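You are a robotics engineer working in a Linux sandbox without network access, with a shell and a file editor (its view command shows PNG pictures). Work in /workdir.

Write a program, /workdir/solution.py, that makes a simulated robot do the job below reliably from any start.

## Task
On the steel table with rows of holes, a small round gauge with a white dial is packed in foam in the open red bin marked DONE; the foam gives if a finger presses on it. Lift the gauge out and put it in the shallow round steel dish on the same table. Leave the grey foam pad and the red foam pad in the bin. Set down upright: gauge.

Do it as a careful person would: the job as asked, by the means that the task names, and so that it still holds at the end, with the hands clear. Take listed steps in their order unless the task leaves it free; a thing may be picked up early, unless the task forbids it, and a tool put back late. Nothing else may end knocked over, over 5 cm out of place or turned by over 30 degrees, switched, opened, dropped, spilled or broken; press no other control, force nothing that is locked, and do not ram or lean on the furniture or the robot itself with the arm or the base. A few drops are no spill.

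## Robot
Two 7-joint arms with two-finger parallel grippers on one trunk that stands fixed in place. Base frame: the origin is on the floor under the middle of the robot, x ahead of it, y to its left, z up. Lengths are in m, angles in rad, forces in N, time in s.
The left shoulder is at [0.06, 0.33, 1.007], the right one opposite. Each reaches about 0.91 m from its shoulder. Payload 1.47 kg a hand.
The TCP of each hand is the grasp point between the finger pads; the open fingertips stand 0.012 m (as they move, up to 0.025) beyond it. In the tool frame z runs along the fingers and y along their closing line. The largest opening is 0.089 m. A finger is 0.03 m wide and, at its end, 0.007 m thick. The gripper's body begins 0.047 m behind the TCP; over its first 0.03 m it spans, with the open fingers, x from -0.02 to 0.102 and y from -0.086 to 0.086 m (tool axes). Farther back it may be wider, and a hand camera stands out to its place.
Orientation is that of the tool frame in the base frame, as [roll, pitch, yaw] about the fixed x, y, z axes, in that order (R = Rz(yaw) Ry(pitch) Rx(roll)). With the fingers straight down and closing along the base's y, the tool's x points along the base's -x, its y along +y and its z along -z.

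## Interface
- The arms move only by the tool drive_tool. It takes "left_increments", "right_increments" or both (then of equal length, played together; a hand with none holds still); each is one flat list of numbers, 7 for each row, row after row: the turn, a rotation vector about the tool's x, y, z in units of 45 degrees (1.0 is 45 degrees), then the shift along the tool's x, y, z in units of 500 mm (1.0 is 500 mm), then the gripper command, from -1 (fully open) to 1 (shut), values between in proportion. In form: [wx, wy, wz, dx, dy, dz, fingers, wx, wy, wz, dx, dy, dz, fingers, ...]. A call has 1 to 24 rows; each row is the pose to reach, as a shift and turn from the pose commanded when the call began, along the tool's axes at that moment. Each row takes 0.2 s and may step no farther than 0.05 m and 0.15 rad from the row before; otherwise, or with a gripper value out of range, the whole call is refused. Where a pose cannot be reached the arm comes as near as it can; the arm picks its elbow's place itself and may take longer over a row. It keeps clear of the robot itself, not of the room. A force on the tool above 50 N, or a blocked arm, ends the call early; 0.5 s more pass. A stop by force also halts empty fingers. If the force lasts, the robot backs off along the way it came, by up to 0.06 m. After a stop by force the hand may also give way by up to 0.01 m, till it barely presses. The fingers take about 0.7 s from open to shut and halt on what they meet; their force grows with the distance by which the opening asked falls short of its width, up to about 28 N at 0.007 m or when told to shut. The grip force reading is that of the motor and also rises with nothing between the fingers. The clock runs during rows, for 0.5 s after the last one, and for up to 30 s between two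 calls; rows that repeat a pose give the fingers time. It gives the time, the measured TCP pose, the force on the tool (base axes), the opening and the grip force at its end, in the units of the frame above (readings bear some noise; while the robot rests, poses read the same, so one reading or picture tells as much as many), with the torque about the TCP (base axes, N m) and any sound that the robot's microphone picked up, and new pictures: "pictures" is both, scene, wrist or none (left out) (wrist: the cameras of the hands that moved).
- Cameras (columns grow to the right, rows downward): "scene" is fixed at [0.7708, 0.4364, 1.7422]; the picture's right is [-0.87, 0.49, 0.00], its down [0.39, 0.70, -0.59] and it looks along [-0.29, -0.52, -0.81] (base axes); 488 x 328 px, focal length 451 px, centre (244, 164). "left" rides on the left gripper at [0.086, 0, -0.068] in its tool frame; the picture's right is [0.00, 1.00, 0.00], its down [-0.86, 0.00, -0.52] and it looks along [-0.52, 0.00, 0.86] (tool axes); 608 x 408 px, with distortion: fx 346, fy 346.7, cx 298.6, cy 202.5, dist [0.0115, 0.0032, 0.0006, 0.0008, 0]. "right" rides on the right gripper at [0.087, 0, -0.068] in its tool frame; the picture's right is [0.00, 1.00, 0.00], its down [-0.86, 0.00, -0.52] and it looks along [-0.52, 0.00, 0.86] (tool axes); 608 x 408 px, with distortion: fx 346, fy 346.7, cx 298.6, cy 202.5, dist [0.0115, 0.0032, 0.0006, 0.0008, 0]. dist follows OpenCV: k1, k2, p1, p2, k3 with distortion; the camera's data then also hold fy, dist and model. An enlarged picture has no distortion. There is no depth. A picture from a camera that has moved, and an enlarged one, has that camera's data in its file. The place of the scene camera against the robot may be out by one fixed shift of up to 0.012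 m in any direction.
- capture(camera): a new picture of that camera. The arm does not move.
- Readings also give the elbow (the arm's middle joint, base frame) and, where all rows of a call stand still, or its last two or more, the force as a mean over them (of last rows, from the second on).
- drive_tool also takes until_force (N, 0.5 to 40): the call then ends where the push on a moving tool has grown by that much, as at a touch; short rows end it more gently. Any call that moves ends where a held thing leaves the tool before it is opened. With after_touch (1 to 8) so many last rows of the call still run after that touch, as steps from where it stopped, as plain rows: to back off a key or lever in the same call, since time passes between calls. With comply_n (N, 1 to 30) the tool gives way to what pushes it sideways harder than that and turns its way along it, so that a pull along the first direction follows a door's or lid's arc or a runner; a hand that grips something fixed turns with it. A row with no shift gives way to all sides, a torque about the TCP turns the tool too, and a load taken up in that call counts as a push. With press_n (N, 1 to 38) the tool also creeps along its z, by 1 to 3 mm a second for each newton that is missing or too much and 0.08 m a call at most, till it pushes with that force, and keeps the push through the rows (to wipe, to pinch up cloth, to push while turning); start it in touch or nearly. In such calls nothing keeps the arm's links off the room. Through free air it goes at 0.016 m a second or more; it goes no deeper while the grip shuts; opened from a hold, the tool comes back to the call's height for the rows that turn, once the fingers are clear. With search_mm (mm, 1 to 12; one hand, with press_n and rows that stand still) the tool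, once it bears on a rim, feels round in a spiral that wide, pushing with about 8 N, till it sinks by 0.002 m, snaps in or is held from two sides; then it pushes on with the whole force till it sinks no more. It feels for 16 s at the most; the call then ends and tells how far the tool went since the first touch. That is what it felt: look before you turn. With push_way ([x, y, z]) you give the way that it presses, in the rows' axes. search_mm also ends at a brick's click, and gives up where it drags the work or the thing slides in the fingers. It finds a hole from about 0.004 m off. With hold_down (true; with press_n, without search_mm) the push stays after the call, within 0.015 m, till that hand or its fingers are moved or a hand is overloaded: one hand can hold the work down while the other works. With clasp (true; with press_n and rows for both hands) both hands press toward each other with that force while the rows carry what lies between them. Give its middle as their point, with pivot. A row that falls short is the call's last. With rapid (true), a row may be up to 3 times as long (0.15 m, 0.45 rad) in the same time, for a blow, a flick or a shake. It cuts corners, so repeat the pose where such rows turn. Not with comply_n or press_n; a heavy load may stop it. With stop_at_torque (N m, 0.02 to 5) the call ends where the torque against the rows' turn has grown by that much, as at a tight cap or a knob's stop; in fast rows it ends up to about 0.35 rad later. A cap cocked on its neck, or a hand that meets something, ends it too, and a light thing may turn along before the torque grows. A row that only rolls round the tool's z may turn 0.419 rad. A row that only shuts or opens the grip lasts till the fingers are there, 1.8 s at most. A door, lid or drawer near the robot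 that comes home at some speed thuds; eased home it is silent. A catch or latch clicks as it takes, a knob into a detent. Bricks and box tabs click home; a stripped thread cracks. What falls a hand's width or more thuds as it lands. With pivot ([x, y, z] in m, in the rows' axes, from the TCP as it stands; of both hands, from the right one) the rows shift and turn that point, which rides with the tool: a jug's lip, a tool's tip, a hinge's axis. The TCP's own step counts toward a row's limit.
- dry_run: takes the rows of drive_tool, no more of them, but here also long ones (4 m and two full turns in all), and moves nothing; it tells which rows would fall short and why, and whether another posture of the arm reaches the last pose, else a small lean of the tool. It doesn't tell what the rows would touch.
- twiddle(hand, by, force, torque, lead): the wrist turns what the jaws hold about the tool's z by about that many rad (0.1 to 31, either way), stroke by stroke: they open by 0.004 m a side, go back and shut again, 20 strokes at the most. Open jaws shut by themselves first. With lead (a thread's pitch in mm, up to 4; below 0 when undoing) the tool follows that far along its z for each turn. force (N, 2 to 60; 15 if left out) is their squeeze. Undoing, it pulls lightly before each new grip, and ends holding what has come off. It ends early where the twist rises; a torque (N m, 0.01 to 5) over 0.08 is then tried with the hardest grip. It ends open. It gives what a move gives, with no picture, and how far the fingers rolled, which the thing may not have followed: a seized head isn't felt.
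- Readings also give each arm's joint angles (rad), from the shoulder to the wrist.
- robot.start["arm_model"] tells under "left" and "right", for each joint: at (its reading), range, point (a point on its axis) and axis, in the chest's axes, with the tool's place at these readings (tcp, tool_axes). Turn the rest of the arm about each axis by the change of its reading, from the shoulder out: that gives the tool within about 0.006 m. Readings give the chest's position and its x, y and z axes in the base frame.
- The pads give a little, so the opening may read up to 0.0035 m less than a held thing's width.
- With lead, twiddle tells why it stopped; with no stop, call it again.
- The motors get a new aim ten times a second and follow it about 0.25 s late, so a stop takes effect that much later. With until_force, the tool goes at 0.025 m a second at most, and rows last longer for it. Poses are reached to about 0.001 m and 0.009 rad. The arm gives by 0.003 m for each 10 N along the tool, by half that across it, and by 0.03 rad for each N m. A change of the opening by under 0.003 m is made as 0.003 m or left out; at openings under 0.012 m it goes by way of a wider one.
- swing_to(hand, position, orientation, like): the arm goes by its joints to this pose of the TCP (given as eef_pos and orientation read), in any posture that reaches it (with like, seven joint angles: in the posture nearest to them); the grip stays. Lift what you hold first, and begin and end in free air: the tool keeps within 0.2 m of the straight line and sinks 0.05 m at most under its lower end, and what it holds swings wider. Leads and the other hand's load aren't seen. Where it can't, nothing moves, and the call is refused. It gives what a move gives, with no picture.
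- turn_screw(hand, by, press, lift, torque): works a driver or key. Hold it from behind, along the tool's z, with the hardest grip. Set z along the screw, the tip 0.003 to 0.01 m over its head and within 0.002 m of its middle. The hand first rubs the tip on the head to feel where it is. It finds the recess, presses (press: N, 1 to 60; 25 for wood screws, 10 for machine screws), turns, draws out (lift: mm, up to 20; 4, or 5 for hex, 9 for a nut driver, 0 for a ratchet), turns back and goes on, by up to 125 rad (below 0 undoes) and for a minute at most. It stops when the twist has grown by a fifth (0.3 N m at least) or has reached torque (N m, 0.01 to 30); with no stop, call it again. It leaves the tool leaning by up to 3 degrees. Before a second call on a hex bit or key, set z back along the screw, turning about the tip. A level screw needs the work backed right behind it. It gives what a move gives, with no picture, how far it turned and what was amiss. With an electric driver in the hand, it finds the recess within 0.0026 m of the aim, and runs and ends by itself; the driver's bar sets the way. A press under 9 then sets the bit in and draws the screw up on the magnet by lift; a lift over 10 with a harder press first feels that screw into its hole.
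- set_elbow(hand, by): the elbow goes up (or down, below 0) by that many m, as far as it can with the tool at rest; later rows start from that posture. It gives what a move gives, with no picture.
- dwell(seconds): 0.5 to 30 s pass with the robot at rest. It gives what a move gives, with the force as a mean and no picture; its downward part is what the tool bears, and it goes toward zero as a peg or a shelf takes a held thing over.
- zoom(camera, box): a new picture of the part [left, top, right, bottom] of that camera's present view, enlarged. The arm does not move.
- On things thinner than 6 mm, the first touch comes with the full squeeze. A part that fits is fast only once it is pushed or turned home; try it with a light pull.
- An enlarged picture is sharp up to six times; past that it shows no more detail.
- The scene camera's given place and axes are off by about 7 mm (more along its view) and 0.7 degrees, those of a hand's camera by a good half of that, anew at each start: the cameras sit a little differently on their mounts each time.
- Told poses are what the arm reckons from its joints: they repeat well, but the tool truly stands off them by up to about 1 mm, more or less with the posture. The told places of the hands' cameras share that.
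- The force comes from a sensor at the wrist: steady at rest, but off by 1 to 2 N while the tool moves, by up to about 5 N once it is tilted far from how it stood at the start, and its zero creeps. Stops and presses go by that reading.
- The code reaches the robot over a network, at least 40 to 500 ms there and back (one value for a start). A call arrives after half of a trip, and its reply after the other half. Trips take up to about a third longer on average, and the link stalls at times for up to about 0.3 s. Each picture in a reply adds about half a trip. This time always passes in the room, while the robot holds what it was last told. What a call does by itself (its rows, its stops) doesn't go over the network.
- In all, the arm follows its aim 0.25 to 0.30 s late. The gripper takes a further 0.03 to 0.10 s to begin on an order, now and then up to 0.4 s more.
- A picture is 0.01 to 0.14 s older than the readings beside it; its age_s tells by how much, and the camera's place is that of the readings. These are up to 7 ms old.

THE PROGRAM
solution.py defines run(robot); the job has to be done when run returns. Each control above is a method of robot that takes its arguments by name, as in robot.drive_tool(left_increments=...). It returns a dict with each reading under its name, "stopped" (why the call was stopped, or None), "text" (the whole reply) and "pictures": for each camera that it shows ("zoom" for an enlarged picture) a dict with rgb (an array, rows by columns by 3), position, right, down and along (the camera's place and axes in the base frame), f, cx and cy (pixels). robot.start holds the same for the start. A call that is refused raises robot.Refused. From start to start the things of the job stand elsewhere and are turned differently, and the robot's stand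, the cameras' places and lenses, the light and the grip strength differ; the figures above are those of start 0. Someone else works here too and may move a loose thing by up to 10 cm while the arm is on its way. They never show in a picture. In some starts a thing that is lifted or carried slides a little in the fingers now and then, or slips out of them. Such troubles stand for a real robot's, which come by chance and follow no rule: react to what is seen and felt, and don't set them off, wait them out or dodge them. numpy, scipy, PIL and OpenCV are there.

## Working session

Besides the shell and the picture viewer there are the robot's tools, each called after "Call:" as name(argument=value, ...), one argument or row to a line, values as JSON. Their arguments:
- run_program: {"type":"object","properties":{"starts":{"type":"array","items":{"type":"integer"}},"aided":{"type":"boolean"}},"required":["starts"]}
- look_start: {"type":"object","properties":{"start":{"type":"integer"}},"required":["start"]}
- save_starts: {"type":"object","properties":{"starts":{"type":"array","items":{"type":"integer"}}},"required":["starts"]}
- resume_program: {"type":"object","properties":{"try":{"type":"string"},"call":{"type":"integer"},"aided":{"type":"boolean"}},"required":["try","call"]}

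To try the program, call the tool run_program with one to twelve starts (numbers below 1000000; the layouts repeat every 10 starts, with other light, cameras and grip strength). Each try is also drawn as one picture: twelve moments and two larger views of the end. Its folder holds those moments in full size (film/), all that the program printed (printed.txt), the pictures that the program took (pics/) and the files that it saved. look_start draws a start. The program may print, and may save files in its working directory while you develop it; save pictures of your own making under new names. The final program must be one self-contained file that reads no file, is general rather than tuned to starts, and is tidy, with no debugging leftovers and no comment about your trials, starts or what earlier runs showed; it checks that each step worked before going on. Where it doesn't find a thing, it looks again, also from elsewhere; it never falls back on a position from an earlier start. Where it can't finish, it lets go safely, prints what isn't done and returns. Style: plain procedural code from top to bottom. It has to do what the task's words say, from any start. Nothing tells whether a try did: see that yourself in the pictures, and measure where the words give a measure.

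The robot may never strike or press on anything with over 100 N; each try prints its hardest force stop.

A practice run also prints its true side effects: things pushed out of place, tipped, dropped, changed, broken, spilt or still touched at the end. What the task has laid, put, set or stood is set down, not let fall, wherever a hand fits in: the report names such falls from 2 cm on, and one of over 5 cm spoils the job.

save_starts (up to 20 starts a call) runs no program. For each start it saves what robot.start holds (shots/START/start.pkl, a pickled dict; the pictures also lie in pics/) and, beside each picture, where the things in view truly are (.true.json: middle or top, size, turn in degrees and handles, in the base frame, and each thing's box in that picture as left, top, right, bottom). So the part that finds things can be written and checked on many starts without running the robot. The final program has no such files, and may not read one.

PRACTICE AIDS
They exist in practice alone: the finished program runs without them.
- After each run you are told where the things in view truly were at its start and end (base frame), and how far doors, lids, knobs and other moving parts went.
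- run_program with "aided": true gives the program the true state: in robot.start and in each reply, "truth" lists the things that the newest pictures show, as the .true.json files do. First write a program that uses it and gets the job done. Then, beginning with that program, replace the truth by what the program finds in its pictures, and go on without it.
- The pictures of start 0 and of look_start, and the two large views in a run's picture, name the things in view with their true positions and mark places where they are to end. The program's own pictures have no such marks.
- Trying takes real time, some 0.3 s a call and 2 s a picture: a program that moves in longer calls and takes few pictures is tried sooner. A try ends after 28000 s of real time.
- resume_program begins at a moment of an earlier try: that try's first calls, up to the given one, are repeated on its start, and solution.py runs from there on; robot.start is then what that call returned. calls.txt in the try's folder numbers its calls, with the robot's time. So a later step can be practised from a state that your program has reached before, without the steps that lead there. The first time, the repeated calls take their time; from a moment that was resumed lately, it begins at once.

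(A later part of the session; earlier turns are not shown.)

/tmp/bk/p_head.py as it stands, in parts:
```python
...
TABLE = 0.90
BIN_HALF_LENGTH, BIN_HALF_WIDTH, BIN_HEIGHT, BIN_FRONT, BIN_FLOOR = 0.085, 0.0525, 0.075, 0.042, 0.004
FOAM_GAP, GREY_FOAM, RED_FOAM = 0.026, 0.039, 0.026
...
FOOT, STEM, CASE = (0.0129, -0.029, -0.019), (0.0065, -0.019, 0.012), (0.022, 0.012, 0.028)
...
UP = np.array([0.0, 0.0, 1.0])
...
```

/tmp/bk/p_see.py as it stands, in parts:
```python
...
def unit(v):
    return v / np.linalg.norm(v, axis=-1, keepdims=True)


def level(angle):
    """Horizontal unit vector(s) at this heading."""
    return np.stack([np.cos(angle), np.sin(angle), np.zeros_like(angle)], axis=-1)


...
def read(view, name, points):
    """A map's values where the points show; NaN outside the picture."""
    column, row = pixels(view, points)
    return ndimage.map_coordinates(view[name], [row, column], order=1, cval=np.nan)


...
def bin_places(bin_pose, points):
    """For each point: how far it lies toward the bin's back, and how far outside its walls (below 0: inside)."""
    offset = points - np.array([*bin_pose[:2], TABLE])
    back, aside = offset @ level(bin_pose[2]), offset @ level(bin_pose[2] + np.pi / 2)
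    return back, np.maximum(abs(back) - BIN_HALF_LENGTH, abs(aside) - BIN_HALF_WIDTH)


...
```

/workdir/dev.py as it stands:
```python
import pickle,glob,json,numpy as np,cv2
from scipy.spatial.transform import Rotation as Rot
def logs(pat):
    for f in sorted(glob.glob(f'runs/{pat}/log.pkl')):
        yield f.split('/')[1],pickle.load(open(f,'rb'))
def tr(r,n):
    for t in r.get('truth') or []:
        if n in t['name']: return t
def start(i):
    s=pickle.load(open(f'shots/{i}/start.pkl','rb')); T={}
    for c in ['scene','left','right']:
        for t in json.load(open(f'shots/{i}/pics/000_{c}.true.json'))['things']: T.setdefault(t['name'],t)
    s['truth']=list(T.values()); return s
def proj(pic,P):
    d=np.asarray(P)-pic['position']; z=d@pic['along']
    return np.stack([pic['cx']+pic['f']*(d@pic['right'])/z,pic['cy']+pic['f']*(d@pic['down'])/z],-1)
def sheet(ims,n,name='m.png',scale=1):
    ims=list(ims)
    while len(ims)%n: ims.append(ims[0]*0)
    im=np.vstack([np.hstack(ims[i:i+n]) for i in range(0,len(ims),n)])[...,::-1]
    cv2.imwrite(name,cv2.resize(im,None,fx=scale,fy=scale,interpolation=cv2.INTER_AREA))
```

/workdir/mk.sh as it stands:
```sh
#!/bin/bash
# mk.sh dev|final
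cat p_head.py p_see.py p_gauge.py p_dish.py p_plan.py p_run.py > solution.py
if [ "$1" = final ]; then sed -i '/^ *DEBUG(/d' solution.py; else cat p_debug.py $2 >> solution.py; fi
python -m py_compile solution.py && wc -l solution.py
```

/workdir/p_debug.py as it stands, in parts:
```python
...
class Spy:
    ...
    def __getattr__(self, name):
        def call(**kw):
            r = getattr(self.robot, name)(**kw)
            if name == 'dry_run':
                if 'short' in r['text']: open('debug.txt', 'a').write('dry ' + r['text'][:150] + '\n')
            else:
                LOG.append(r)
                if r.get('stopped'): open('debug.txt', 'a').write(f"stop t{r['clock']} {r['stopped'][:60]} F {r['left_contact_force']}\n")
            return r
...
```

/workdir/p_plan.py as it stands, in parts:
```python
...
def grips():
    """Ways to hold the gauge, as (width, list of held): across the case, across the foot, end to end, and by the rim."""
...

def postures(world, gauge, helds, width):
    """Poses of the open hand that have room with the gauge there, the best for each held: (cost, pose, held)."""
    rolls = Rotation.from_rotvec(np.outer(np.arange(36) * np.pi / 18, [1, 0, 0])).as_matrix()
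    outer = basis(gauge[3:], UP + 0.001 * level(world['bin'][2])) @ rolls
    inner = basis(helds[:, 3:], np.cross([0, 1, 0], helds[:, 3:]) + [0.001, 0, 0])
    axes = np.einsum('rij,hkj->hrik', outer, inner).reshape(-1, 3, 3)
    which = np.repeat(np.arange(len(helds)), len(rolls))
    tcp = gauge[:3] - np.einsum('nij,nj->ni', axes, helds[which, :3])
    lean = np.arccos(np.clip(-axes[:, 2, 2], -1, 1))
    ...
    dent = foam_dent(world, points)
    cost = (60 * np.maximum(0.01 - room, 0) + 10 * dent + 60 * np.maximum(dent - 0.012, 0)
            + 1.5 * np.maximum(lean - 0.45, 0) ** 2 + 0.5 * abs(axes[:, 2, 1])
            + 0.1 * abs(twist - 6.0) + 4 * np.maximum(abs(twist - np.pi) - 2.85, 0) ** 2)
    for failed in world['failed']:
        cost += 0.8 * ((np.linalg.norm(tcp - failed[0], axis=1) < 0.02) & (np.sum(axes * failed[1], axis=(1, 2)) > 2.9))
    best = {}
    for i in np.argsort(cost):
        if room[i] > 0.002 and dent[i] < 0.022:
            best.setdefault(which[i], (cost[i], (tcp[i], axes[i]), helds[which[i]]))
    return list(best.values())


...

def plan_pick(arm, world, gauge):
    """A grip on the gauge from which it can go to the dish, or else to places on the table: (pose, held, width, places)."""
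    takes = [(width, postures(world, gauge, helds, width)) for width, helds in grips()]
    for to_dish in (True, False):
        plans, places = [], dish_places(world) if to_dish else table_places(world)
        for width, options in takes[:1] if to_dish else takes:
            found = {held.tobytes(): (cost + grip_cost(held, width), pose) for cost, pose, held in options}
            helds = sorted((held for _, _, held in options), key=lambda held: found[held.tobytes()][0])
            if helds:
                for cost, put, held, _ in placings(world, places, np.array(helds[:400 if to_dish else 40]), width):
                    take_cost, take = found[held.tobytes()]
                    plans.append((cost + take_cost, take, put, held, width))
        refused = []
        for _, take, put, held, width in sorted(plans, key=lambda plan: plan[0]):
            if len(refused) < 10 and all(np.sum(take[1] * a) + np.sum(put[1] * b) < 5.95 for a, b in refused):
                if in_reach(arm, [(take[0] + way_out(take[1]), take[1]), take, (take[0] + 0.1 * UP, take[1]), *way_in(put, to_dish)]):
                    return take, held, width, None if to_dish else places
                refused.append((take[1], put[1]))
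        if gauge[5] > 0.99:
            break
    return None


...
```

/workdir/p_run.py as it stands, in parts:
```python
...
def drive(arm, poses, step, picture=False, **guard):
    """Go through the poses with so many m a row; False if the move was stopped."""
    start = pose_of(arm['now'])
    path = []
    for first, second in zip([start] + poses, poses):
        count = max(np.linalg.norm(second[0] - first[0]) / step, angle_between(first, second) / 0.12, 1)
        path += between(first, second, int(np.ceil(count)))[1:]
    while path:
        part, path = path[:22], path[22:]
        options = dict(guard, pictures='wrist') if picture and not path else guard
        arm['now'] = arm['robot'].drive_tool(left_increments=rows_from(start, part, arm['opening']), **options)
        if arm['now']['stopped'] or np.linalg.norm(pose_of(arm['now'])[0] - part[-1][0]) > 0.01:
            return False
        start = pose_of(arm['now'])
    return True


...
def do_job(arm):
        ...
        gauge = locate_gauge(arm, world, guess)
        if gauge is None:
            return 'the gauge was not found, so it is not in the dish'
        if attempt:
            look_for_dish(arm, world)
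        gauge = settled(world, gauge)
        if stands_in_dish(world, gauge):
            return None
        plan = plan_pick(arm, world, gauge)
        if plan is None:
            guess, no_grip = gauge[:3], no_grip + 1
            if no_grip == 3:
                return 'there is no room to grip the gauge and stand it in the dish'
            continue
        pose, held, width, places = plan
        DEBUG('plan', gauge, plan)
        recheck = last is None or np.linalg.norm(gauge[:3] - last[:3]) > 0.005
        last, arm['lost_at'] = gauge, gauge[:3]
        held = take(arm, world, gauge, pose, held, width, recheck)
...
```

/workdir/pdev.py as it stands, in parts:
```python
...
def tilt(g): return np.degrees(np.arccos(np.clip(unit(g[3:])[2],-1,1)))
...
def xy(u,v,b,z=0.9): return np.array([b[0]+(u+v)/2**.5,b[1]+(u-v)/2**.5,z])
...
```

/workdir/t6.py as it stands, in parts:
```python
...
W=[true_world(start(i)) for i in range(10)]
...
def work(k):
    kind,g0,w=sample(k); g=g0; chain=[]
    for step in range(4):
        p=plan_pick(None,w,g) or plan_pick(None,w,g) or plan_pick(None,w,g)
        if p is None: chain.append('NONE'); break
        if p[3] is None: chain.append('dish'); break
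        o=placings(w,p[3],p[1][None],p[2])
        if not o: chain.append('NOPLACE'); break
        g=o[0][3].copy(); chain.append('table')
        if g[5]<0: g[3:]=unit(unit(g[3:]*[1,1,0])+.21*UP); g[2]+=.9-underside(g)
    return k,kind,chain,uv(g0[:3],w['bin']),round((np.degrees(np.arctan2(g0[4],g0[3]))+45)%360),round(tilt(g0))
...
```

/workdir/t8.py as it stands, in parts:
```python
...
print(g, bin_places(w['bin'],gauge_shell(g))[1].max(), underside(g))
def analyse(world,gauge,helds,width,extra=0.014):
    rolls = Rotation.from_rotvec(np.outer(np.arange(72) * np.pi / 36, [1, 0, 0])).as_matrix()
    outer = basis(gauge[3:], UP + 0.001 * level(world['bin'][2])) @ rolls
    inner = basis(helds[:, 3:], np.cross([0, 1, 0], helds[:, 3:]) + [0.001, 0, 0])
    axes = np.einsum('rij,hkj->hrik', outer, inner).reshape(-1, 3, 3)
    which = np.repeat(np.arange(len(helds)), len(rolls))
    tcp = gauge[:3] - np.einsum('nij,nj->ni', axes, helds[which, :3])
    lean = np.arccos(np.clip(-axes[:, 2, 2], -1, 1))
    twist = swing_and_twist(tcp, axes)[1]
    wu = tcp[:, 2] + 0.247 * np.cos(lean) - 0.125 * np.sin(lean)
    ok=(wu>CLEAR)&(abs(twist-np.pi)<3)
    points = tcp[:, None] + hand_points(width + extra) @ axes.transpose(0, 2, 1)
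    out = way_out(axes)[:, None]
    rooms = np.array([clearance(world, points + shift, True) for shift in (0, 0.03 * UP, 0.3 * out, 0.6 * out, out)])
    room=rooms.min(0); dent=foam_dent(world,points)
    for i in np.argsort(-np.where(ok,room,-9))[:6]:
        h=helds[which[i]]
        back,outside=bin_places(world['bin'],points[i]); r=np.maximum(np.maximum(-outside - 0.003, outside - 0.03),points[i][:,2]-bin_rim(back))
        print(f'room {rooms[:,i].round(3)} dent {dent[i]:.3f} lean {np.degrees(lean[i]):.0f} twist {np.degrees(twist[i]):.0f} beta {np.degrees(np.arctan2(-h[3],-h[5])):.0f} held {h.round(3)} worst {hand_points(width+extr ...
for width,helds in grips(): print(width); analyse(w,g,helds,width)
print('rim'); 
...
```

```bash
cd /workdir && cat > t9.py <<'E'
exec(open('t6.py').read().split("def sample")[0])
exec("def work"+open('t6.py').read().split("def work")[1].split("if __name__")[0])
def ring(g,r,hs):
    a=g[3:]; s=unit(np.cross(a,[.3,.4,.1])); t=np.arange(16)[:,None]*np.pi/8
    return np.vstack([g[:3]+h*a+r*(np.cos(t)*s+np.sin(t)*np.cross(a,s)) for h in hs])
def gap(b,P):
    back,o=bin_places(b,P)
    return (P[:,2]-TABLE-np.where((abs(back)>FOAM_GAP)&(o<-.008),np.where(back>0,GREY_FOAM,RED_FOAM),BIN_FLOOR)).min()
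def sample(k):
    rng=np.random.default_rng(k); w=W[k%10]; b=w['bin']
    while True:
        ax=unit(level(rng.uniform(0,6.3))+np.tan(rng.uniform(-.6,1.2))*UP)
        g=np.r_[xy(rng.uniform(-.05,.05),rng.uniform(-.03,.03),b),ax]
        parts=[ring(g,FOOT[0],FOOT[1:]),ring(g,STEM[0],np.linspace(-.019,.012,6)),ring(g,CASE[0],CASE[1:])]
        o=bin_places(b,np.vstack(parts))[1].max()
        if o>-.003: continue
        gaps=np.array([gap(b,P) for P in parts]); low=gaps.min(); g[2]-=low; gaps-=low
        if gaps[0]<.002 and min(gaps[1:])<.002: return 'bin',g,w
if __name__=='__main__':
    with Pool(2) as P: R=P.map(work,range(120))
    from collections import Counter
    print(dict(Counter('>'.join(r[2]) for r in R)))
    for r in R:
        if r[2][-1]!='dish': print(r, sample(r[0])[1][2].round(3))
E
time python t9.py
```

```text
{'NONE': 7, 'dish': 63, 'table>dish': 43, 'table>table>dish': 5, 'table>table>table>dish': 1, 'table>NONE': 1}
(0, 'bin', ['NONE'], [0.003, -0.011], 94, 50) 0.938
(28, 'bin', ['NONE'], [-0.017, 0.019], 237, 43) 0.934
(29, 'bin', ['NONE'], [-0.002, 0.019], 95, 61) 0.944
(40, 'bin', ['NONE'], [-0.005, -0.023], 290, 49) 0.934
(44, 'bin', ['NONE'], [-0.021, -0.021], 292, 45) 0.934
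(101, 'bin', ['NONE'], [-0.012, -0.021], 257, 44) 0.934
(114, 'bin', ['NONE'], [0.011, -0.024], 306, 124) 0.939
(118, 'bin', ['table', 'NONE'], [-0.001, 0.017], 267, 103) 0.945
real	1m59.192s
user	3m38.182s
sys	0m9.162s
```

```bash
cd /workdir && cat > t10.py <<'E'
exec(open('t9.py').read().split("if __name__")[0])
exec("def analyse"+open('t8.py').read().split("def analyse")[1].split("for width,helds in grips()")[0].replace('[:6]','[:1]'))
for k in (0,28,29,40,44,101,114):
    _,g,w=sample(k); print('---',k,tilt(g))
    for width,helds in grips():
        for extra in (0.014,0.008):
            print(width,extra,end=' '); analyse(w,g,helds,width,extra)
E
python t10.py | cut -c1-200
```

```text
Traceback (most recent call last):
  File "/workdir/t10.py", line 1, in <module>
    exec(open('t9.py').read().split("if __name__")[0])
    ~~~~^^^^^^^^^^^^^^^^^^^^^^^^^^^^^^^^^^^^^^^^^^^^^^
  File "<string>", line 2
    exec("def work"+open('t6.py').read().split("def work")[1].split("
                                                                    ^
SyntaxError: unterminated string literal (detected at line 2)
```

```bash
cd /workdir && sed -i "1s/.*/exec(open('t9.py').read().rsplit('if __name__',1)[0])/" t10.py && python t10.py | cut -c1-200
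```

```text
--- 0 49.9686413580137
0.044 0.014 room [0.    0.008 0.006 0.017 0.044] dent 0.011 lean 36 twist 94 beta 16 held [-0.005  0.     0.029 -0.276  0.    -0.961] worst [-0.015  0.04   0.01 ] 0.000 zmin 0.928
0.044 0.008 room [0.003 0.006 0.009 0.02  0.044] dent 0.011 lean 36 twist 94 beta 16 held [-0.005  0.     0.029 -0.276  0.    -0.961] worst [-0.015  0.04  -0.01 ] 0.003 zmin 0.928
0.0258 0.014 room [-0.009 -0.    -0.009 -0.002 -0.006] dent 0.004 lean 33 twist 90 beta 70 held [-0.012  0.     0.003 -0.94   0.    -0.342] worst [ 0.03  -0.05  -0.065] -0.009 zmin 0.900
0.0258 0.008 room [-0.008  0.003 -0.005 -0.003 -0.007] dent 0.002 lean 33 twist 91 beta 70 held [-0.012  0.     0.007 -0.94   0.    -0.342] worst [ 0.015 -0.047 -0.04 ] -0.008 zmin 0.904
0.058 0.014 room [-0.025 -0.025 -0.042 -0.059 -0.082] dent 0.024 lean 54 twist 149 beta -180 held [ 0.     0.     0.011  0.    -1.     0.   ] worst [-0.015  0.08  -0.058] -0.012 zmin 0.897
0.058 0.008 room [-0.025 -0.025 -0.042 -0.059 -0.082] dent 0.023 lean 54 twist 149 beta -180 held [ 0.     0.     0.011  0.    -1.     0.   ] worst [-0.015  0.078 -0.058] -0.012 zmin 0.899
0.016 0.014 room [-0.013 -0.003 -0.019 -0.036 -0.058] dent -0.000 lean 57 twist 325 beta -180 held [-0.008 -0.02   0.032  0.     1.     0.   ] worst [ 0.015 -0.031 -0.02 ] -0.013 zmin 0.925
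0.016 0.008 room [-0.014 -0.002 -0.019 -0.036 -0.058] dent -0.000 lean 57 twist 325 beta -180 held [-0.008 -0.02   0.032  0.     1.     0.   ] worst [ 0.015 -0.028 -0.02 ] -0.014 zmin 0.925
--- 28 43.40508231667051
0.044 0.014 room [0.002 0.007 0.003 0.008 0.002] dent -0.000 lean 10 twist 27 beta -44 held [-0.025  0.     0.024  0.695  0.    -0.719] worst [-0.015 -0.043 -0.01 ] 0.002 zmin 0.932
0.044 0.008 room [0.004 0.005 0.006 0.017 0.015] dent -0.000 lean 9 twist 218 beta 34 held [ 0.022  0.     0.027 -0.559  0.    -0.829] worst [ 0.015  0.04  -0.01 ] 0.004 zmin 0.933
0.0258 0.014 room [-0.011 -0.01  -0.007  0.004  0.019] dent 0.019 lean 49 twist 231 beta 82 held [-0.018  0.     0.012 -0.99   0.    -0.139] worst [ 0.015  0.043 -0.03 ] -0.011 zmin 0.893
0.0258 0.008 room [-0.011 -0.008 -0.006  0.007  0.02 ] dent 0.018 lean 49 twist 231 beta 82 held [-0.018  0.     0.012 -0.99   0.    -0.139] worst [ 0.068  0.021 -0.079] -0.010 zmin 0.893
0.058 0.014 room [-0.015 -0.015 -0.014 -0.015 -0.007] dent 0.028 lean 47 twist 308 beta -180 held [ 0.     0.     0.011  0.    -1.     0.   ] worst [-0.015  0.059 -0.03 ] -0.015 zmin 0.896
0.058 0.008 room [-0.014 -0.014 -0.015 -0.015 -0.014] dent 0.025 lean 47 twist 306 beta -180 held [ 0.     0.     0.011  0.    -1.     0.   ] worst [-0.015  0.056 -0.03 ] -0.014 zmin 0.898
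0.016 0.014 room [-0.007  0.009 -0.001  0.007  0.023] dent -0.000 lean 50 twist 312 beta -180 held [-0.008  0.02   0.032  0.    -1.     0.   ] worst [ 0.015  0.065 -0.08 ] -0.007 zmin 0.931
0.016 0.008 room [-0.005  0.011  0.001  0.008  0.025] dent -0.000 lean 50 twist 132 beta -180 held [ 0.008 -0.02   0.032  0.     1.     0.   ] worst [-0.015 -0.063 -0.08 ] -0.005 zmin 0.933
--- 29 60.97060327675324
0.044 0.014 room [-0.006  0.013  0.007  0.01   0.035] dent 0.006 lean 37 twist 53 beta 34 held [ 0.     0.     0.027 -0.559  0.    -0.829] worst [-0.015 -0.038  0.02 ] -0.006 zmin 0.925
0.044 0.008 room [-0.004  0.012  0.008  0.01   0.037] dent 0.005 lean 35 twist 235 beta -38 held [-0.001  0.     0.026  0.616  0.    -0.788] worst [0.015 0.036 0.021] -0.004 zmin 0.926
0.0258 0.014 room [-0.002 -0.002  0.003  0.003  0.   ] dent -0.000 lean 13 twist 77 beta 70 held [-0.012  0.     0.007 -0.94   0.    -0.342] worst [ 0.015 -0.036 -0.02 ] -0.002 zmin 0.920
0.0258 0.008 room [0.001 0.001 0.006 0.012 0.009] dent -0.000 lean 16 twist 258 beta -74 held [ 0.012  0.     0.008  0.961  0.    -0.276] worst [-0.015  0.026  0.023] 0.001 zmin 0.920
0.058 0.014 room [-0.008  0.008  0.004 -0.007 -0.023] dent 0.017 lean 56 twist 336 beta -180 held [0.    0.    0.011 0.    1.    0.   ] worst [ 0.015 -0.08  -0.058] -0.008 zmin 0.903
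0.058 0.008 room [-0.007  0.009  0.005 -0.007 -0.023] dent 0.017 lean 56 twist 336 beta -180 held [0.    0.    0.011 0.    1.    0.   ] worst [ 0.03   0.    -0.065] -0.007 zmin 0.903
0.016 0.014 room [-0.007  0.01   0.004  0.008 -0.008] dent -0.000 lean 56 twist 334 beta -180 held [-0.008 -0.02   0.032  0.     1.     0.   ] worst [ 0.03  -0.05  -0.065] -0.007 zmin 0.919
0.016 0.008 room [-0.007  0.011  0.004  0.008 -0.008] dent -0.000 lean 56 twist 334 beta -180 held [-0.008 -0.02   0.032  0.     1.     0.   ] worst [ 0.03  -0.05  -0.065] -0.007 zmin 0.919
--- 40 49.13781013936998
0.044 0.014 room [-0.007 -0.005 -0.005 -0.002 -0.003] dent -0.000 lean 6 twist 90 beta -44 held [-0.025  0.     0.024  0.695  0.    -0.719] worst [-0.015  0.04   0.01 ] -0.007 zmin 0.933
0.044 0.008 room [-0.004 -0.004 -0.001  0.021  0.055] dent -0.000 lean 12 twist 267 beta 58 held [ 0.028  0.     0.021 -0.848  0.    -0.53 ] worst [ 0.015 -0.036  0.01 ] -0.004 zmin 0.931
0.0258 0.014 room [-0.01  -0.01  -0.003  0.003  0.03 ] dent 0.017 lean 30 twist 79 beta -74 held [ 0.012  0.     0.008  0.961  0.    -0.276] worst [-0.015  0.029  0.023] -0.010 zmin 0.903
0.0258 0.008 room [-0.007 -0.007  0.001  0.01   0.027] dent 0.011 lean 33 twist 76 beta -74 held [ 0.012  0.     0.008  0.961  0.    -0.276] worst [-0.015  0.026  0.023] -0.007 zmin 0.901
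0.058 0.014 room [-0.013 -0.013 -0.014 -0.015 -0.004] dent 0.038 lean 47 twist 9 beta -180 held [ 0.     0.     0.005  0.    -1.     0.   ] worst [ 0.015  0.052 -0.02 ] -0.013 zmin 0.891
0.058 0.008 room [-0.014 -0.014 -0.013 -0.014 -0.003] dent 0.035 lean 47 twist 351 beta -180 held [ 0.     0.     0.005  0.    -1.     0.   ] worst [-0.015  0.078 -0.058] -0.014 zmin 0.892
0.016 0.014 room [-0.003  0.011  0.005  0.008  0.038] dent -0.000 lean 41 twist 180 beta -180 held [-0.008 -0.02   0.032  0.     1.     0.   ] worst [-0.015 -0.045 -0.04 ] -0.003 zmin 0.938
0.016 0.008 room [-0.001  0.012  0.005  0.01   0.04 ] dent -0.000 lean 41 twist 180 beta -180 held [-0.008 -0.02   0.032  0.     1.     0.   ] worst [-0.015 -0.042 -0.04 ] -0.001 zmin 0.939
--- 44 45.23519117890267
0.044 0.014 room [-0.004  0.003 -0.002  0.006 -0.003] dent 0.014 lean 30 twist 308 beta 52 held [ 0.027  0.     0.012 -0.788  0.    -0.616] worst [ 0.015 -0.052 -0.03 ] -0.004 zmin 0.912
0.044 0.008 room [-0.003  0.004 -0.002  0.006 -0.001] dent 0.002 lean 21 twist 302 beta 46 held [ 0.025  0.     0.024 -0.719  0.    -0.695] worst [ 0.015 -0.042 -0.02 ] -0.003 zmin 0.924
0.0258 0.014 room [-0.01  -0.009 -0.     0.008  0.024] dent 0.011 lean 36 twist 83 beta -74 held [ 0.012  0.     0.008  0.961  0.    -0.276] worst [-0.015  0.043 -0.03 ] -0.010 zmin 0.900
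0.0258 0.008 room [-0.007 -0.006  0.002  0.01   0.026] dent 0.011 lean 36 twist 83 beta -74 held [ 0.012  0.     0.008  0.961  0.    -0.276] worst [-0.015  0.04  -0.03 ] -0.007 zmin 0.900
0.058 0.014 room [-0.015 -0.011 -0.013 -0.011 -0.004] dent 0.030 lean 48 twist 179 beta -180 held [0.    0.    0.011 0.    1.    0.   ] worst [-0.015 -0.08  -0.08 ] -0.015 zmin 0.894
0.058 0.008 room [-0.014 -0.014 -0.015 -0.014 -0.003] dent 0.021 lean 47 twist 193 beta -180 held [0.    0.    0.011 0.    1.    0.   ] worst [-0.015 -0.056 -0.03 ] -0.014 zmin 0.896
0.016 0.014 room [0.001 0.015 0.008 0.009 0.029] dent -0.000 lean 46 twist 183 beta -180 held [-0.008 -0.02   0.032  0.     1.     0.   ] worst [-0.015 -0.065 -0.058] 0.001 zmin 0.933
0.016 0.008 room [0.002 0.016 0.01  0.01  0.031] dent -0.000 lean 46 twist 183 beta -180 held [-0.008 -0.02   0.032  0.     1.     0.   ] worst [-0.015 -0.063 -0.058] 0.002 zmin 0.935
--- 101 43.833550653919325
0.044 0.014 room [-0.006  0.008  0.002  0.008  0.002] dent 0.010 lean 30 twist 214 beta 52 held [ 0.005  0.     0.022 -0.788  0.    -0.616] worst [-0.015 -0.038  0.02 ] -0.006 zmin 0.916
0.044 0.008 room [-0.005  0.006  0.004  0.01   0.002] dent 0.002 lean 30 twist 214 beta 52 held [ 0.005  0.     0.022 -0.788  0.    -0.616] worst [-0.015 -0.036  0.021] -0.005 zmin 0.917
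0.0258 0.014 room [-0.004 -0.003  0.001  0.008  0.028] dent 0.005 lean 30 twist 56 beta -74 held [ 0.012  0.     0.008  0.961  0.    -0.276] worst [ 0.015  0.043 -0.03 ] -0.004 zmin 0.906
0.0258 0.008 room [-0.003 -0.     0.004  0.008  0.029] dent 0.005 lean 30 twist 56 beta -74 held [ 0.012  0.     0.008  0.961  0.    -0.276] worst [ 0.015  0.04  -0.03 ] -0.003 zmin 0.906
0.058 0.014 room [-0.012 -0.012 -0.011 -0.013 -0.007] dent 0.034 lean 48 twist 155 beta -180 held [0.    0.    0.011 0.    1.    0.   ] worst [-0.015 -0.08  -0.058] -0.012 zmin 0.894
0.058 0.008 room [-0.011 -0.011 -0.009 -0.013 -0.003] dent 0.030 lean 46 twist 331 beta -180 held [ 0.     0.     0.011  0.    -1.     0.   ] worst [-0.015  0.078 -0.08 ] -0.011 zmin 0.897
0.016 0.014 room [0.    0.017 0.008 0.023 0.029] dent -0.000 lean 46 twist 148 beta -180 held [-0.008 -0.02   0.032  0.     1.     0.   ] worst [-0.015 -0.065 -0.058] 0.000 zmin 0.935
0.016 0.008 room [0.002 0.019 0.01  0.025 0.031] dent -0.000 lean 46 twist 148 beta -180 held [-0.008 -0.02   0.032  0.     1.     0.   ] worst [-0.015 -0.063 -0.058] 0.002 zmin 0.937
--- 114 123.68882178782339
0.044 0.014 room [-0.004 -0.004  0.     0.005  0.017] dent 0.030 lean 18 twist 293 beta 106 held [ 0.025  0.    -0.006 -0.961  0.     0.276] worst [-0.015  0.059 -0.04 ] -0.004 zmin 0.900
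0.044 0.008 room [-0.003 -0.     0.003  0.005 -0.001] dent 0.019 lean 18 twist 291 beta 106 held [ 0.025  0.     0.004 -0.961  0.     0.276] worst [-0.015  0.056 -0.04 ] -0.003 zmin 0.911
0.0258 0.014 room [-0.003  0.011  0.005  0.006  0.039] dent 0.009 lean 32 twist 132 beta -134 held [0.006 0.    0.032 0.719 0.    0.695] worst [-0.015 -0.05  -0.04 ] -0.003 zmin 0.930
0.0258 0.008 room [-0.002  0.009  0.007  0.008  0.04 ] dent 0.008 lean 32 twist 132 beta -134 held [0.006 0.    0.032 0.719 0.    0.695] worst [-0.015  0.026  0.023] -0.002 zmin 0.931
0.058 0.014 room [-0.015 -0.008 -0.011 -0.003 -0.001] dent 0.016 lean 41 twist 206 beta -180 held [0.    0.    0.005 0.    1.    0.   ] worst [ 0.015  0.08  -0.058] -0.015 zmin 0.899
0.058 0.008 room [-0.014 -0.007 -0.01  -0.001 -0.001] dent 0.015 lean 41 twist 26 beta -180 held [ 0.     0.     0.005  0.    -1.     0.   ] worst [-0.015 -0.078 -0.058] -0.014 zmin 0.900
0.016 0.014 room [-0.013  0.003 -0.006 -0.008 -0.025] dent 0.000 lean 41 twist 29 beta -180 held [ 0.     0.02   0.032  0.    -1.     0.   ] worst [-0.015 -0.045 -0.04 ] -0.013 zmin 0.915
0.016 0.008 room [-0.012  0.005 -0.004 -0.008 -0.025] dent -0.000 lean 41 twist 29 beta -180 held [ 0.     0.02   0.032  0.    -1.     0.   ] worst [-0.015 -0.042 -0.04 ] -0.012 zmin 0.917
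```

```bash
cd /workdir && python - <<'E'
s=open('p_plan.py').read()
s=s.replace('''def postures(world, gauge, helds, width):''','''def postures(world, gauge, helds, width, least_room=0.002):''')
s=s.replace("if room[i] > 0.002 and dent[i] < 0.022:","if room[i] > least_room and dent[i] < 0.022:")
s=s.replace("def plan_pick(arm, world, gauge):","def plan_pick(arm, world, gauge, least_room):")
s=s.replace("takes = [(width, postures(world, gauge, helds, width)) for","takes = [(width, postures(world, gauge, helds, width, least_room)) for")
open('p_plan.py','w').write(s)
s=open('p_run.py').read()
s=s.replace('''        plan = plan_pick(arm, world, gauge)
        if plan is None:
''','''        for least_room in (0.002, -0.001, -0.005):  # in a tight spot a finger may have to brush the bin's wall
            plan = plan_pick(arm, world, gauge, least_room)
            if plan is not None:
                break
        else:
''')
open('p_run.py','w').write(s)
s=open('t6.py').read()
s=s.replace("p=plan_pick(None,w,g) or plan_pick(None,w,g) or plan_pick(None,w,g)","p=plan_pick(None,w,g,.002) or plan_pick(None,w,g,-.001) or plan_pick(None,w,g,-.005)"); open('t6.py','w').write(s)
E
./mk.sh dev; time python t9.py
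```

```text
1118 solution.py
{'dish': 65, 'table>dish': 47, 'table>table>dish': 8}
real	1m59.319s
user	3m37.929s
sys	0m8.102s
```

Call:
run_program(
  starts=[205],
)

```text
start 205: the program ran to its end; ended at 318 s after 98 calls; force stops 0; side effects: none; picture: runs/023_start205/film.png
truly, at the start (base frame, m): screw-in compression gauge middle [0.424, 0.142, 0.933], turned -45.0 degrees; magnetic parts dish middle [0.52, 0.021, 0.914], turned 125.0 degrees; foam applicator middle [0.461, 0.178, 0.922]; scouring pad middle [0.387, 0.105, 0.915]; plush toy middle [0.56, -0.261, 1.315], turned -20.0 degrees; finished parts bin middle [0.424, 0.142, 0.937], turned -45.0 degrees; red valve spring retainer middle [0.58, 0.34, 0.955], slid to -0.0 (shut 0.0, open 0.016); valve spring middle [0.58, 0.34, 0.917], turned -45.0 degrees
truly, at the end (base frame, m): screw-in compression gauge middle [0.517, 0.016, 0.957], turned 43.0 degrees; magnetic parts dish middle [0.52, 0.021, 0.914], turned 125.0 degrees; foam applicator middle [0.454, 0.172, 0.922]; scouring pad middle [0.387, 0.103, 0.915]; finished parts bin middle [0.416, 0.134, 0.937], turned -47.0 degrees; plush toy middle [0.56, -0.261, 1.315], turned -20.0 degrees; valve spring middle [0.58, 0.34, 0.917], turned -45.0 degrees
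truly, parts that move: red valve spring retainer slides from 0 (shut) to 16 (open) mm: -0 at the start, -0 to -0 on the way, -0 at the end
The gauge slipped out of the fingers.
The gauge slipped out of the fingers.
The gauge slipped out of the fingers.
The gauge slipped out of the fingers.
The gauge slipped out of the fingers.
The gauge stands upright in the dish.
```

```bash
cd /workdir && cat runs/023_start205/debug.txt | cut -c1-210
```

```text
seen t21 [0.424, 0.14, 0.93] tilt 1 [5.23, 6.035] 
plan t21 [0.424, 0.141, 0.933] tilt 0 z 0.953 lean 22 twist 345 beta 22 off [0.0, 0.0, 0.0] w 0.044 dish True 
near t28 [0.43, 0.135, 0.928] tilt 13 [5.84, 0.001] 
stop t38.5 stopped in row 10 (left hand): the held thing left the tool; F [0.0, -0.1, -0.3]
seen t51 [0.398, 0.123, 0.93] tilt 48 [7.829, 7.615] 
plan t55 [0.398, 0.123, 0.933] tilt 48 z 0.955 lean 8 twist 242 beta 52 off [-11.0, 0.0, 10.0] w 0.044 dish True 
near t62 [0.402, 0.126, 0.936] tilt 50 [7.77, 0.004] 
stop t72.0 stopped in row 8 (left hand): the held thing left the tool;  F [0.3, -0.4, 0.0]
seen t84 [0.398, 0.134, 0.929] tilt 50 [7.979, 7.419] 
plan t89 [0.398, 0.134, 0.933] tilt 50 z 0.970 lean 40 twist 343 beta -180 off [0.0, 0.0, 32.0] w 0.016 dish False 
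near t94 [0.397, 0.135, 0.933] tilt 51 [8.874, 0.002] 
held t104 [0.397, 0.134, 1.031] tilt 50 8.076 
held t110 [0.571, 0.185, 1.004] tilt 78 7.288 
stop t117.6 stopped in row 5 (left hand): the force on the tool changed  F [1.1, -0.2, 0.0]
held t118 [0.572, 0.188, 0.917] tilt 78 8.413 
touch t118 [0.572, 0.188, 0.917] tilt 78 [1.0, -0.002] 
seen t132 [0.568, 0.183, 0.915] tilt 77 [8.322, 7.06] 
plan t137 [0.568, 0.183, 0.919] tilt 77 z 0.928 lean 3 twist 344 beta -80 off [6.0, 0.0, 5.0] w 0.044 dish False 
near t143 [0.567, 0.183, 0.917] tilt 78 [7.088, 0.001] 
stop t153.8 stopped in row 10 (left hand): the held thing left the tool; F [0.5, -0.5, -0.2]
seen t167 [0.566, 0.235, 0.915] tilt 77 [8.444, 7.759] 
seen t175 [0.566, 0.234, 0.916] tilt 79 [8.042, 7.133] 
plan t180 [0.566, 0.234, 0.919] tilt 79 z 0.934 lean 46 twist 170 beta 34 off [-6.0, 0.0, 10.0] w 0.044 dish True 
near t190 [0.57, 0.234, 0.922] tilt 79 [7.867, 0.004] 
stop t200.3 stopped in row 9 (left hand): the held thing left the tool;  F [-0.3, -0.2, -0.3]
seen t216 [0.462, 0.301, 0.921] tilt 81 [6.458, 0.762] 
seen t224 [0.462, 0.299, 0.915] tilt 79 [9.112, 8.649] 
plan t228 [0.462, 0.299, 0.919] tilt 79 z 0.936 lean 23 twist 308 beta 58 off [-11.0, 0.0, 10.0] w 0.044 dish True 
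near t233 [0.461, 0.301, 0.922] tilt 78 [8.634, 0.002] 
stop t242.9 stopped in row 6 (left hand): the held thing left the tool;  F [1.0, -0.8, -0.1]
seen t255 [0.403, 0.272, 0.915] tilt 81 [8.557, 8.688] 
seen t263 [0.403, 0.272, 0.917] tilt 77 [10.478, 10.078] 
plan t268 [0.403, 0.272, 0.919] tilt 77 z 0.930 lean 19 twist 287 beta 58 off [-6.0, 0.0, 5.0] w 0.044 dish True 
near t272 [0.403, 0.274, 0.915] tilt 78 [8.997, 0.003] 
stop t278.2 stopped in row 11 (left hand): the force on the tool changed F [-0.1, -0.7, 0.5]
held t283 [0.404, 0.275, 1.025] tilt 77 9.534 
held t289 [0.47, 0.054, 1.035] tilt 0 8.551 
stop t297.6 stopped in row 9 (left hand): the force on the tool changed  F [2.3, -1.5, 0.1]
held t298 [0.517, 0.02, 0.957] tilt 1 9.062 
touch t298 [0.517, 0.02, 0.957] tilt 1 [1.0, -0.0] 
near t303 [0.516, 0.02, 0.957] tilt 2 [8.638, 0.001] 
seen t313 [0.517, 0.016, 0.955] tilt 1 [4.97, 5.741] 
```

View /workdir/runs/023_start205/film.png

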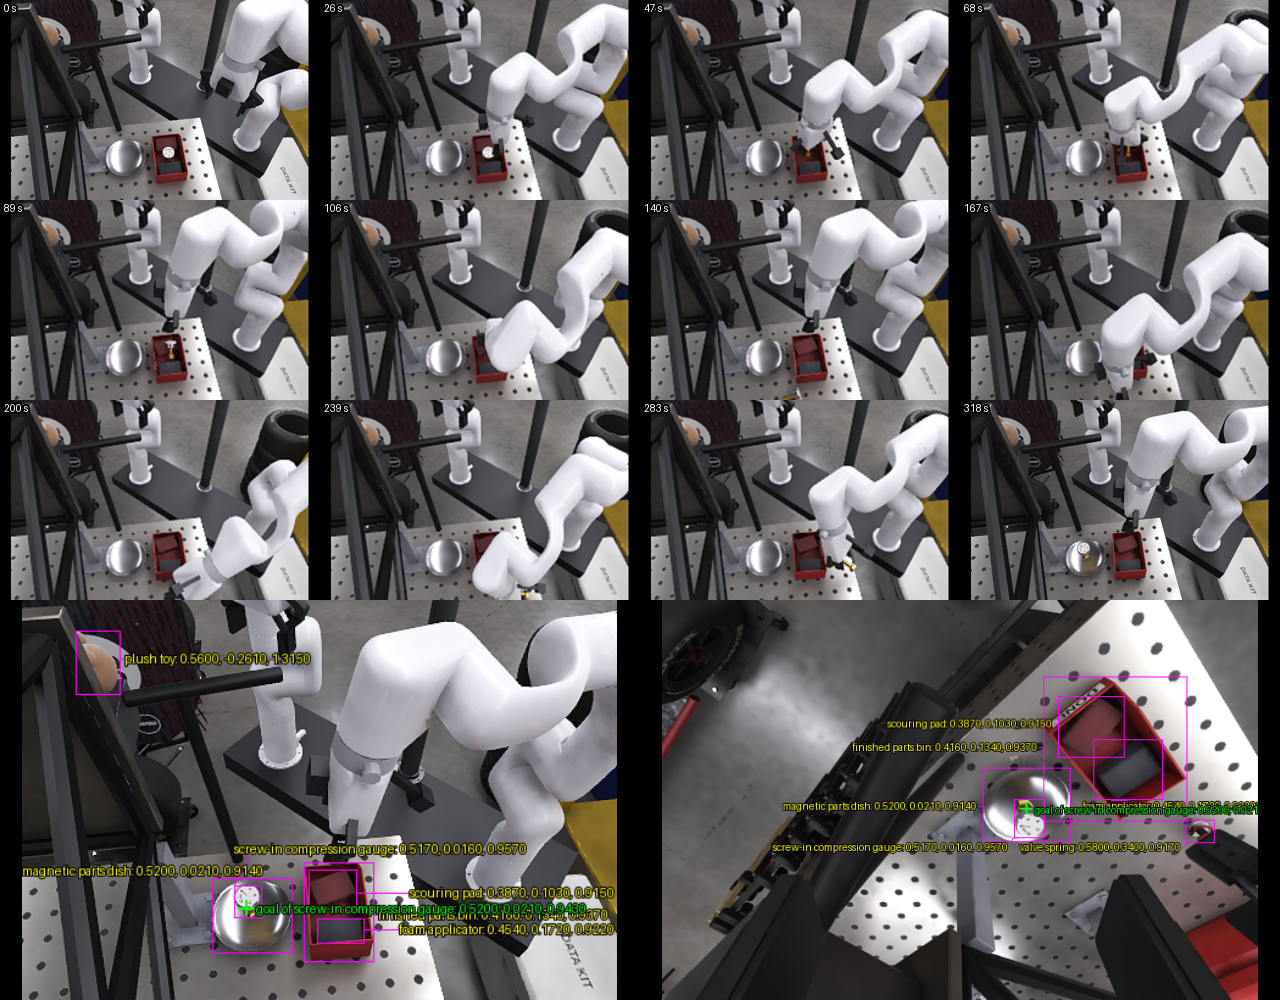

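```bash
cd /workdir && python - <<'E'
from dev import *
for name,L in logs('023_start205'):
    for i,r in enumerate(L):
        if 'left_grip_force' in r and (r['left_grip_force']>5 or 'left the' in (r.get('stopped') or '')):
            print(i,r['clock'],np.round(r['left_eef_pos'],3),'w',r['left_grip_width'],'gf',r['left_grip_force'],r['left_contact_force'],r['left_moment'],(r.get('stopped') or '')[:100], r.get('sound'))
    r=[r for r in L if 'left the' in (r.get('stopped') or '')][0]; print(r['text'])
print()
import glob
for name,L in logs('0*'):
    g=[(r['left_grip_force'],r['left_grip_width']) for r in L if r.get('left_grip_force',0)>5]
    sl=[(r['clock'],round(r['left_eef_pos'][2],3),r['stopped'][:20]) for r in L if 'left the' in (r.get('stopped') or '')]
    if g and name>'012': print(name,g[:3],sl)
E
```

```text
8 35.5 [0.424 0.14  0.954] w 0.0437 gf 23.9 [-0.6, 0.2, 3.1] [0.05, -0.03, 0.02]  None
9 38.5 [0.425 0.141 1.054] w 0.0 gf 19.2 [0.0, -0.1, -0.3] [0.0, -0.03, 0.01] stopped in row 10 (left hand): the held thing left the tool; the commanded pose is now the measured  None
10 40.3 [0.425 0.141 1.054] w 0.0 gf 19.5 [0.0, -0.1, -0.3] [-0.01, -0.03, 0.0]  None
18 69.6 [0.397 0.119 0.955] w 0.0433 gf 23.8 [0.4, -0.2, 0.2] [0.05, 0.06, -0.01]  None
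19 72.0 [0.397 0.119 1.032] w 0.0326 gf 0.0 [0.3, -0.4, 0.0] [0.06, 0.04, 0.0] stopped in row 8 (left hand): the held thing left the tool; the commanded pose is now the measured o None
20 73.7 [0.397 0.119 1.032] w 0.0 gf 19.9 [0.2, -0.3, -0.1] [0.05, 0.03, -0.01]  None
28 100.8 [0.403 0.138 0.97 ] w 0.0159 gf 24.0 [2.3, -1.2, 1.5] [0.14, 0.16, -0.2]  None
29 103.8 [0.403 0.139 1.071] w 0.0159 gf 24.1 [1.9, -0.8, -1.3] [0.11, 0.2, -0.18]  None
30 110.2 [0.567 0.202 1.042] w 0.0159 gf 23.9 [1.2, -1.1, -1.4] [0.15, 0.13, -0.08]  None
31 115.5 [0.568 0.203 0.968] w 0.0159 gf 23.8 [1.2, -0.7, -1.3] [0.12, 0.16, -0.07]  None
32 117.6 [0.568 0.202 0.962] w 0.0159 gf 24.4 [1.1, -0.2, 0.0] [0.1, 0.09, -0.04] stopped in row 5 (left hand): the force on the tool changed by as much as was asked; the commanded p None
41 151.0 [0.556 0.191 0.928] w 0.0437 gf 24.5 [0.3, -0.7, 0.3] [0.1, 0.02, 0.0]  None
42 153.8 [0.556 0.19  1.024] w 0.0 gf 19.6 [0.5, -0.5, -0.2] [0.07, 0.07, 0.0] stopped in row 10 (left hand): the held thing left the tool; the commanded pose is now the measured  None
43 155.5 [0.556 0.19  1.025] w 0.0 gf 19.0 [0.3, -0.4, 0.0] [0.06, 0.05, 0.0]  None
54 197.9 [0.547 0.246 0.934] w 0.044 gf 23.6 [0.1, -0.6, -0.1] [0.02, -0.06, 0.05]  None
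55 200.3 [0.547 0.247 1.018] w 0.0 gf 19.0 [-0.3, -0.2, -0.3] [0.0, -0.08, 0.03] stopped in row 9 (left hand): the held thing left the tool; the commanded pose is now the measured o None
56 202.0 [0.547 0.246 1.018] w 0.0 gf 19.7 [-0.3, -0.5, -0.6] [0.02, -0.11, 0.06]  None
67 240.6 [0.471 0.289 0.937] w 0.044 gf 23.9 [0.9, -1.0, 0.0] [0.16, 0.15, -0.02]  None
68 242.9 [0.472 0.288 0.994] w 0.0 gf 19.9 [1.0, -0.8, -0.1] [0.08, 0.16, -0.01] stopped in row 6 (left hand): the held thing left the tool; the commanded pose is now the measured o None
69 244.5 [0.472 0.289 0.994] w 0.0 gf 19.3 [1.0, -0.8, -0.2] [0.11, 0.15, -0.01]  None
79 280.2 [0.405 0.256 0.937] w 0.0433 gf 23.5 [1.3, -1.7, 2.3] [0.04, 0.0, 0.01]  None
80 283.4 [0.405 0.256 1.041] w 0.0433 gf 23.8 [0.3, -0.9, -2.0] [0.13, 0.04, 0.01]  None
81 289.0 [0.473 0.065 1.058] w 0.0429 gf 23.8 [2.3, -1.4, -1.6] [0.1, 0.17, -0.31]  None
82 294.9 [0.521 0.032 0.992] w 0.0429 gf 23.9 [2.2, -1.4, -1.4] [0.13, 0.15, -0.31]  None
83 297.6 [0.521 0.033 0.98 ] w 0.0429 gf 23.6 [2.3, -1.5, 0.1] [0.09, 0.16, -0.3] stopped in row 9 (left hand): the force on the tool changed by as much as was asked; the commanded p None
clock: 38.5
left_eef_pos: [0.4252, 0.1406, 1.0537]
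left_orientation: [3.138, 0.388, 2.394]
left_contact_force: [0.0, -0.1, -0.3]
left_moment: [0.0, -0.03, 0.01]
left_grip_width: 0.0
left_grip_force: 19.2
left_joint angles: [-0.065, -0.562, 0.403, 2.382, 0.45, 0.963, 2.513]
left_elbow: [-0.0542, 0.302, 1.281]
right_eef_pos: [0.3057, -0.096, 1.341]
right_orientation: [-3.141, 0.0, 3.141]
right_contact_force: [-0.4, -0.1, -0.3]
right_moment: [0.02, -0.06, 0.01]
right_grip_width: 0.0888
right_grip_force: 0.0
right_joint angles: [0.712, 0.045, 0.054, 0.775, -0.003, 2.321, -2.377]
right_elbow: [0.108, -0.2849, 1.2972]
left joints allow a turn about the tool's z of: [6.283, -1.047]
chest position: [-0.0001, -0.0, 1.0071]
chest axes: [[1.0, 0.0, 0.0], [0.0, 1.0, 0.0], [0.0, 0.0, 1.0]]
stopped in row 10 (left hand): the held thing left the tool; the commanded pose is now the measured one

012_start2 [(27.3, 0.0427), (26.9, 0.0427), (28.0, 0.0427)] []
012_start20 [(27.5, 0.0436), (27.7, 0.0436), (27.6, 0.0436)] []
012_start21 [(23.7, 0.0428), (24.0, 0.0428), (24.0, 0.0428)] []
012_start22 [(27.7, 0.0428), (27.7, 0.0428), (28.1, 0.0428)] []
012_start23 [(27.7, 0.0428), (27.1, 0.0428), (28.1, 0.0428)] []
012_start4 [(28.3, 0.0427), (27.5, 0.0427), (28.1, 0.0427)] []
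012_start5 [(27.3, 0.0436), (27.7, 0.0436), (27.7, 0.0436)] []
012_start9 [(28.2, 0.0429), (28.2, 0.0429), (28.1, 0.0429)] []
015_start20 [(27.8, 0.0428), (28.7, 0.0428), (27.6, 0.0428)] []
016_start20 [(28.4, 0.0436), (28.0, 0.0436), (28.1, 0.0436)] []
016_start3 [(27.5, 0.0429), (28.3, 0.0429), (28.0, 0.0429)] []
017_start20 [(28.1, 0.0436), (28.2, 0.0436), (28.0, 0.0436)] []
017_start5 [(28.0, 0.0436), (27.8, 0.0436), (27.7, 0.0436)] []
017_start8 [(27.5, 0.0429), (27.4, 0.0429), (28.3, 0.0429)] []
018_start10 [(27.8, 0.0437), (27.6, 0.0437), (27.2, 0.0437)] []
018_start11 [(21.5, 0.0437), (22.0, 0.0437), (21.3, 0.0437)] []
018_start12 [(28.0, 0.0436), (27.8, 0.0436), (27.9, 0.0436)] []
018_start13 [(20.7, 0.0435), (6.3, 0.0), (14.8, 0.0)] [(34.0, 1.039, 'stopped in row 9 (le')]
018_start14 [(27.5, 0.0436), (27.6, 0.0436), (27.6, 0.0436)] []
018_start15 [(27.4, 0.0439), (27.9, 0.0439), (27.5, 0.0439)] []
019_start14 [(27.7, 0.0436), (28.5, 0.0436), (28.5, 0.0436)] []
019_start15 [(27.8, 0.0436), (27.5, 0.0436), (27.9, 0.0436)] []
019_start16 [(24.0, 0.0436), (23.4, 0.0436), (23.9, 0.0436)] []
019_start17 [(28.0, 0.0436), (28.0, 0.0436), (27.9, 0.0436)] []
019_start18 [(21.6, 0.0435), (21.9, 0.0435), (22.1, 0.0435)] []
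019_start19 [(21.7, 0.0437), (21.9, 0.0437), (21.3, 0.0437)] []
019_start24 [(28.3, 0.0437), (21.8, 0.0), (23.2, 0.0)] [(35.4, 1.004, 'stopped in row 6 (le'), (153.2, 1.001, 'stopped in row 7 (le')]
019_start26 [(27.7, 0.0435), (27.9, 0.0435), (27.6, 0.0435)] []
020_start25 [(27.6, 0.0436), (27.5, 0.0436), (28.4, 0.0436)] []
020_start27 [(27.8, 0.0437), (27.8, 0.0437), (27.5, 0.0437)] []
020_start28 [(25.9, 0.0428), (25.5, 0.0428), (25.7, 0.0428)] []
020_start29 [(28.3, 0.0435), (27.5, 0.0435), (27.7, 0.0435)] []
021_start100 [(26.4, 0.0436), (26.6, 0.0436), (27.1, 0.0436)] []
021_start101 [(27.8, 0.0435), (28.1, 0.0435), (27.6, 0.0435)] []
021_start102 [(27.7, 0.0437), (27.6, 0.0437), (27.6, 0.0437)] []
021_start103 [(27.5, 0.0435), (26.8, 0.0435), (26.2, 0.0432)] []
021_start104 [(27.6, 0.0437), (27.8, 0.0437), (27.8, 0.0437)] []
021_start105 [(28.1, 0.0437), (28.3, 0.0437), (28.1, 0.0437)] []
021_start106 [(25.8, 0.0437), (19.6, 0.0), (21.1, 0.0)] [(36.1, 1.047, 'stopped in row 10 (l')]
021_start107 [(27.3, 0.0437), (28.3, 0.0437), (27.9, 0.0437)] []
021_start109 [(27.7, 0.0436), (28.0, 0.0436), (27.2, 0.0436)] []
021_start110 [(28.1, 0.0436), (27.4, 0.0436), (27.1, 0.0432)] []
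021_start111 [(27.8, 0.0436), (27.7, 0.0436), (28.0, 0.0436)] []
023_start205 [(23.9, 0.0437), (19.2, 0.0), (19.5, 0.0)] [(38.5, 1.054, 'stopped in row 10 (l'), (72.0, 1.032, 'stopped in row 8 (le'), (153.8, 1.024, 'stopped in row 10 (l'), (200.3, 1.018, 'stopped in row 9 (le'), (242.9, 0.995, 'stopped in row 6 (le')]
```

```bash
cd /workdir && python - <<'E'
from dev import *
for name,L in logs('023_start205'):
    ims=[]
    for i,r in enumerate(L):
        p=(r.get('pictures') or {}).get('left')
        if p is not None and 35<r['clock']<106:
            im=p['rgb'].copy(); cv2.putText(im,f"{r['clock']}",(5,30),0,1,(255,255,0),2); ims.append(im)
    print(len(ims)); sheet(ims,3,scale=0.7)
E
```

```text
13
```

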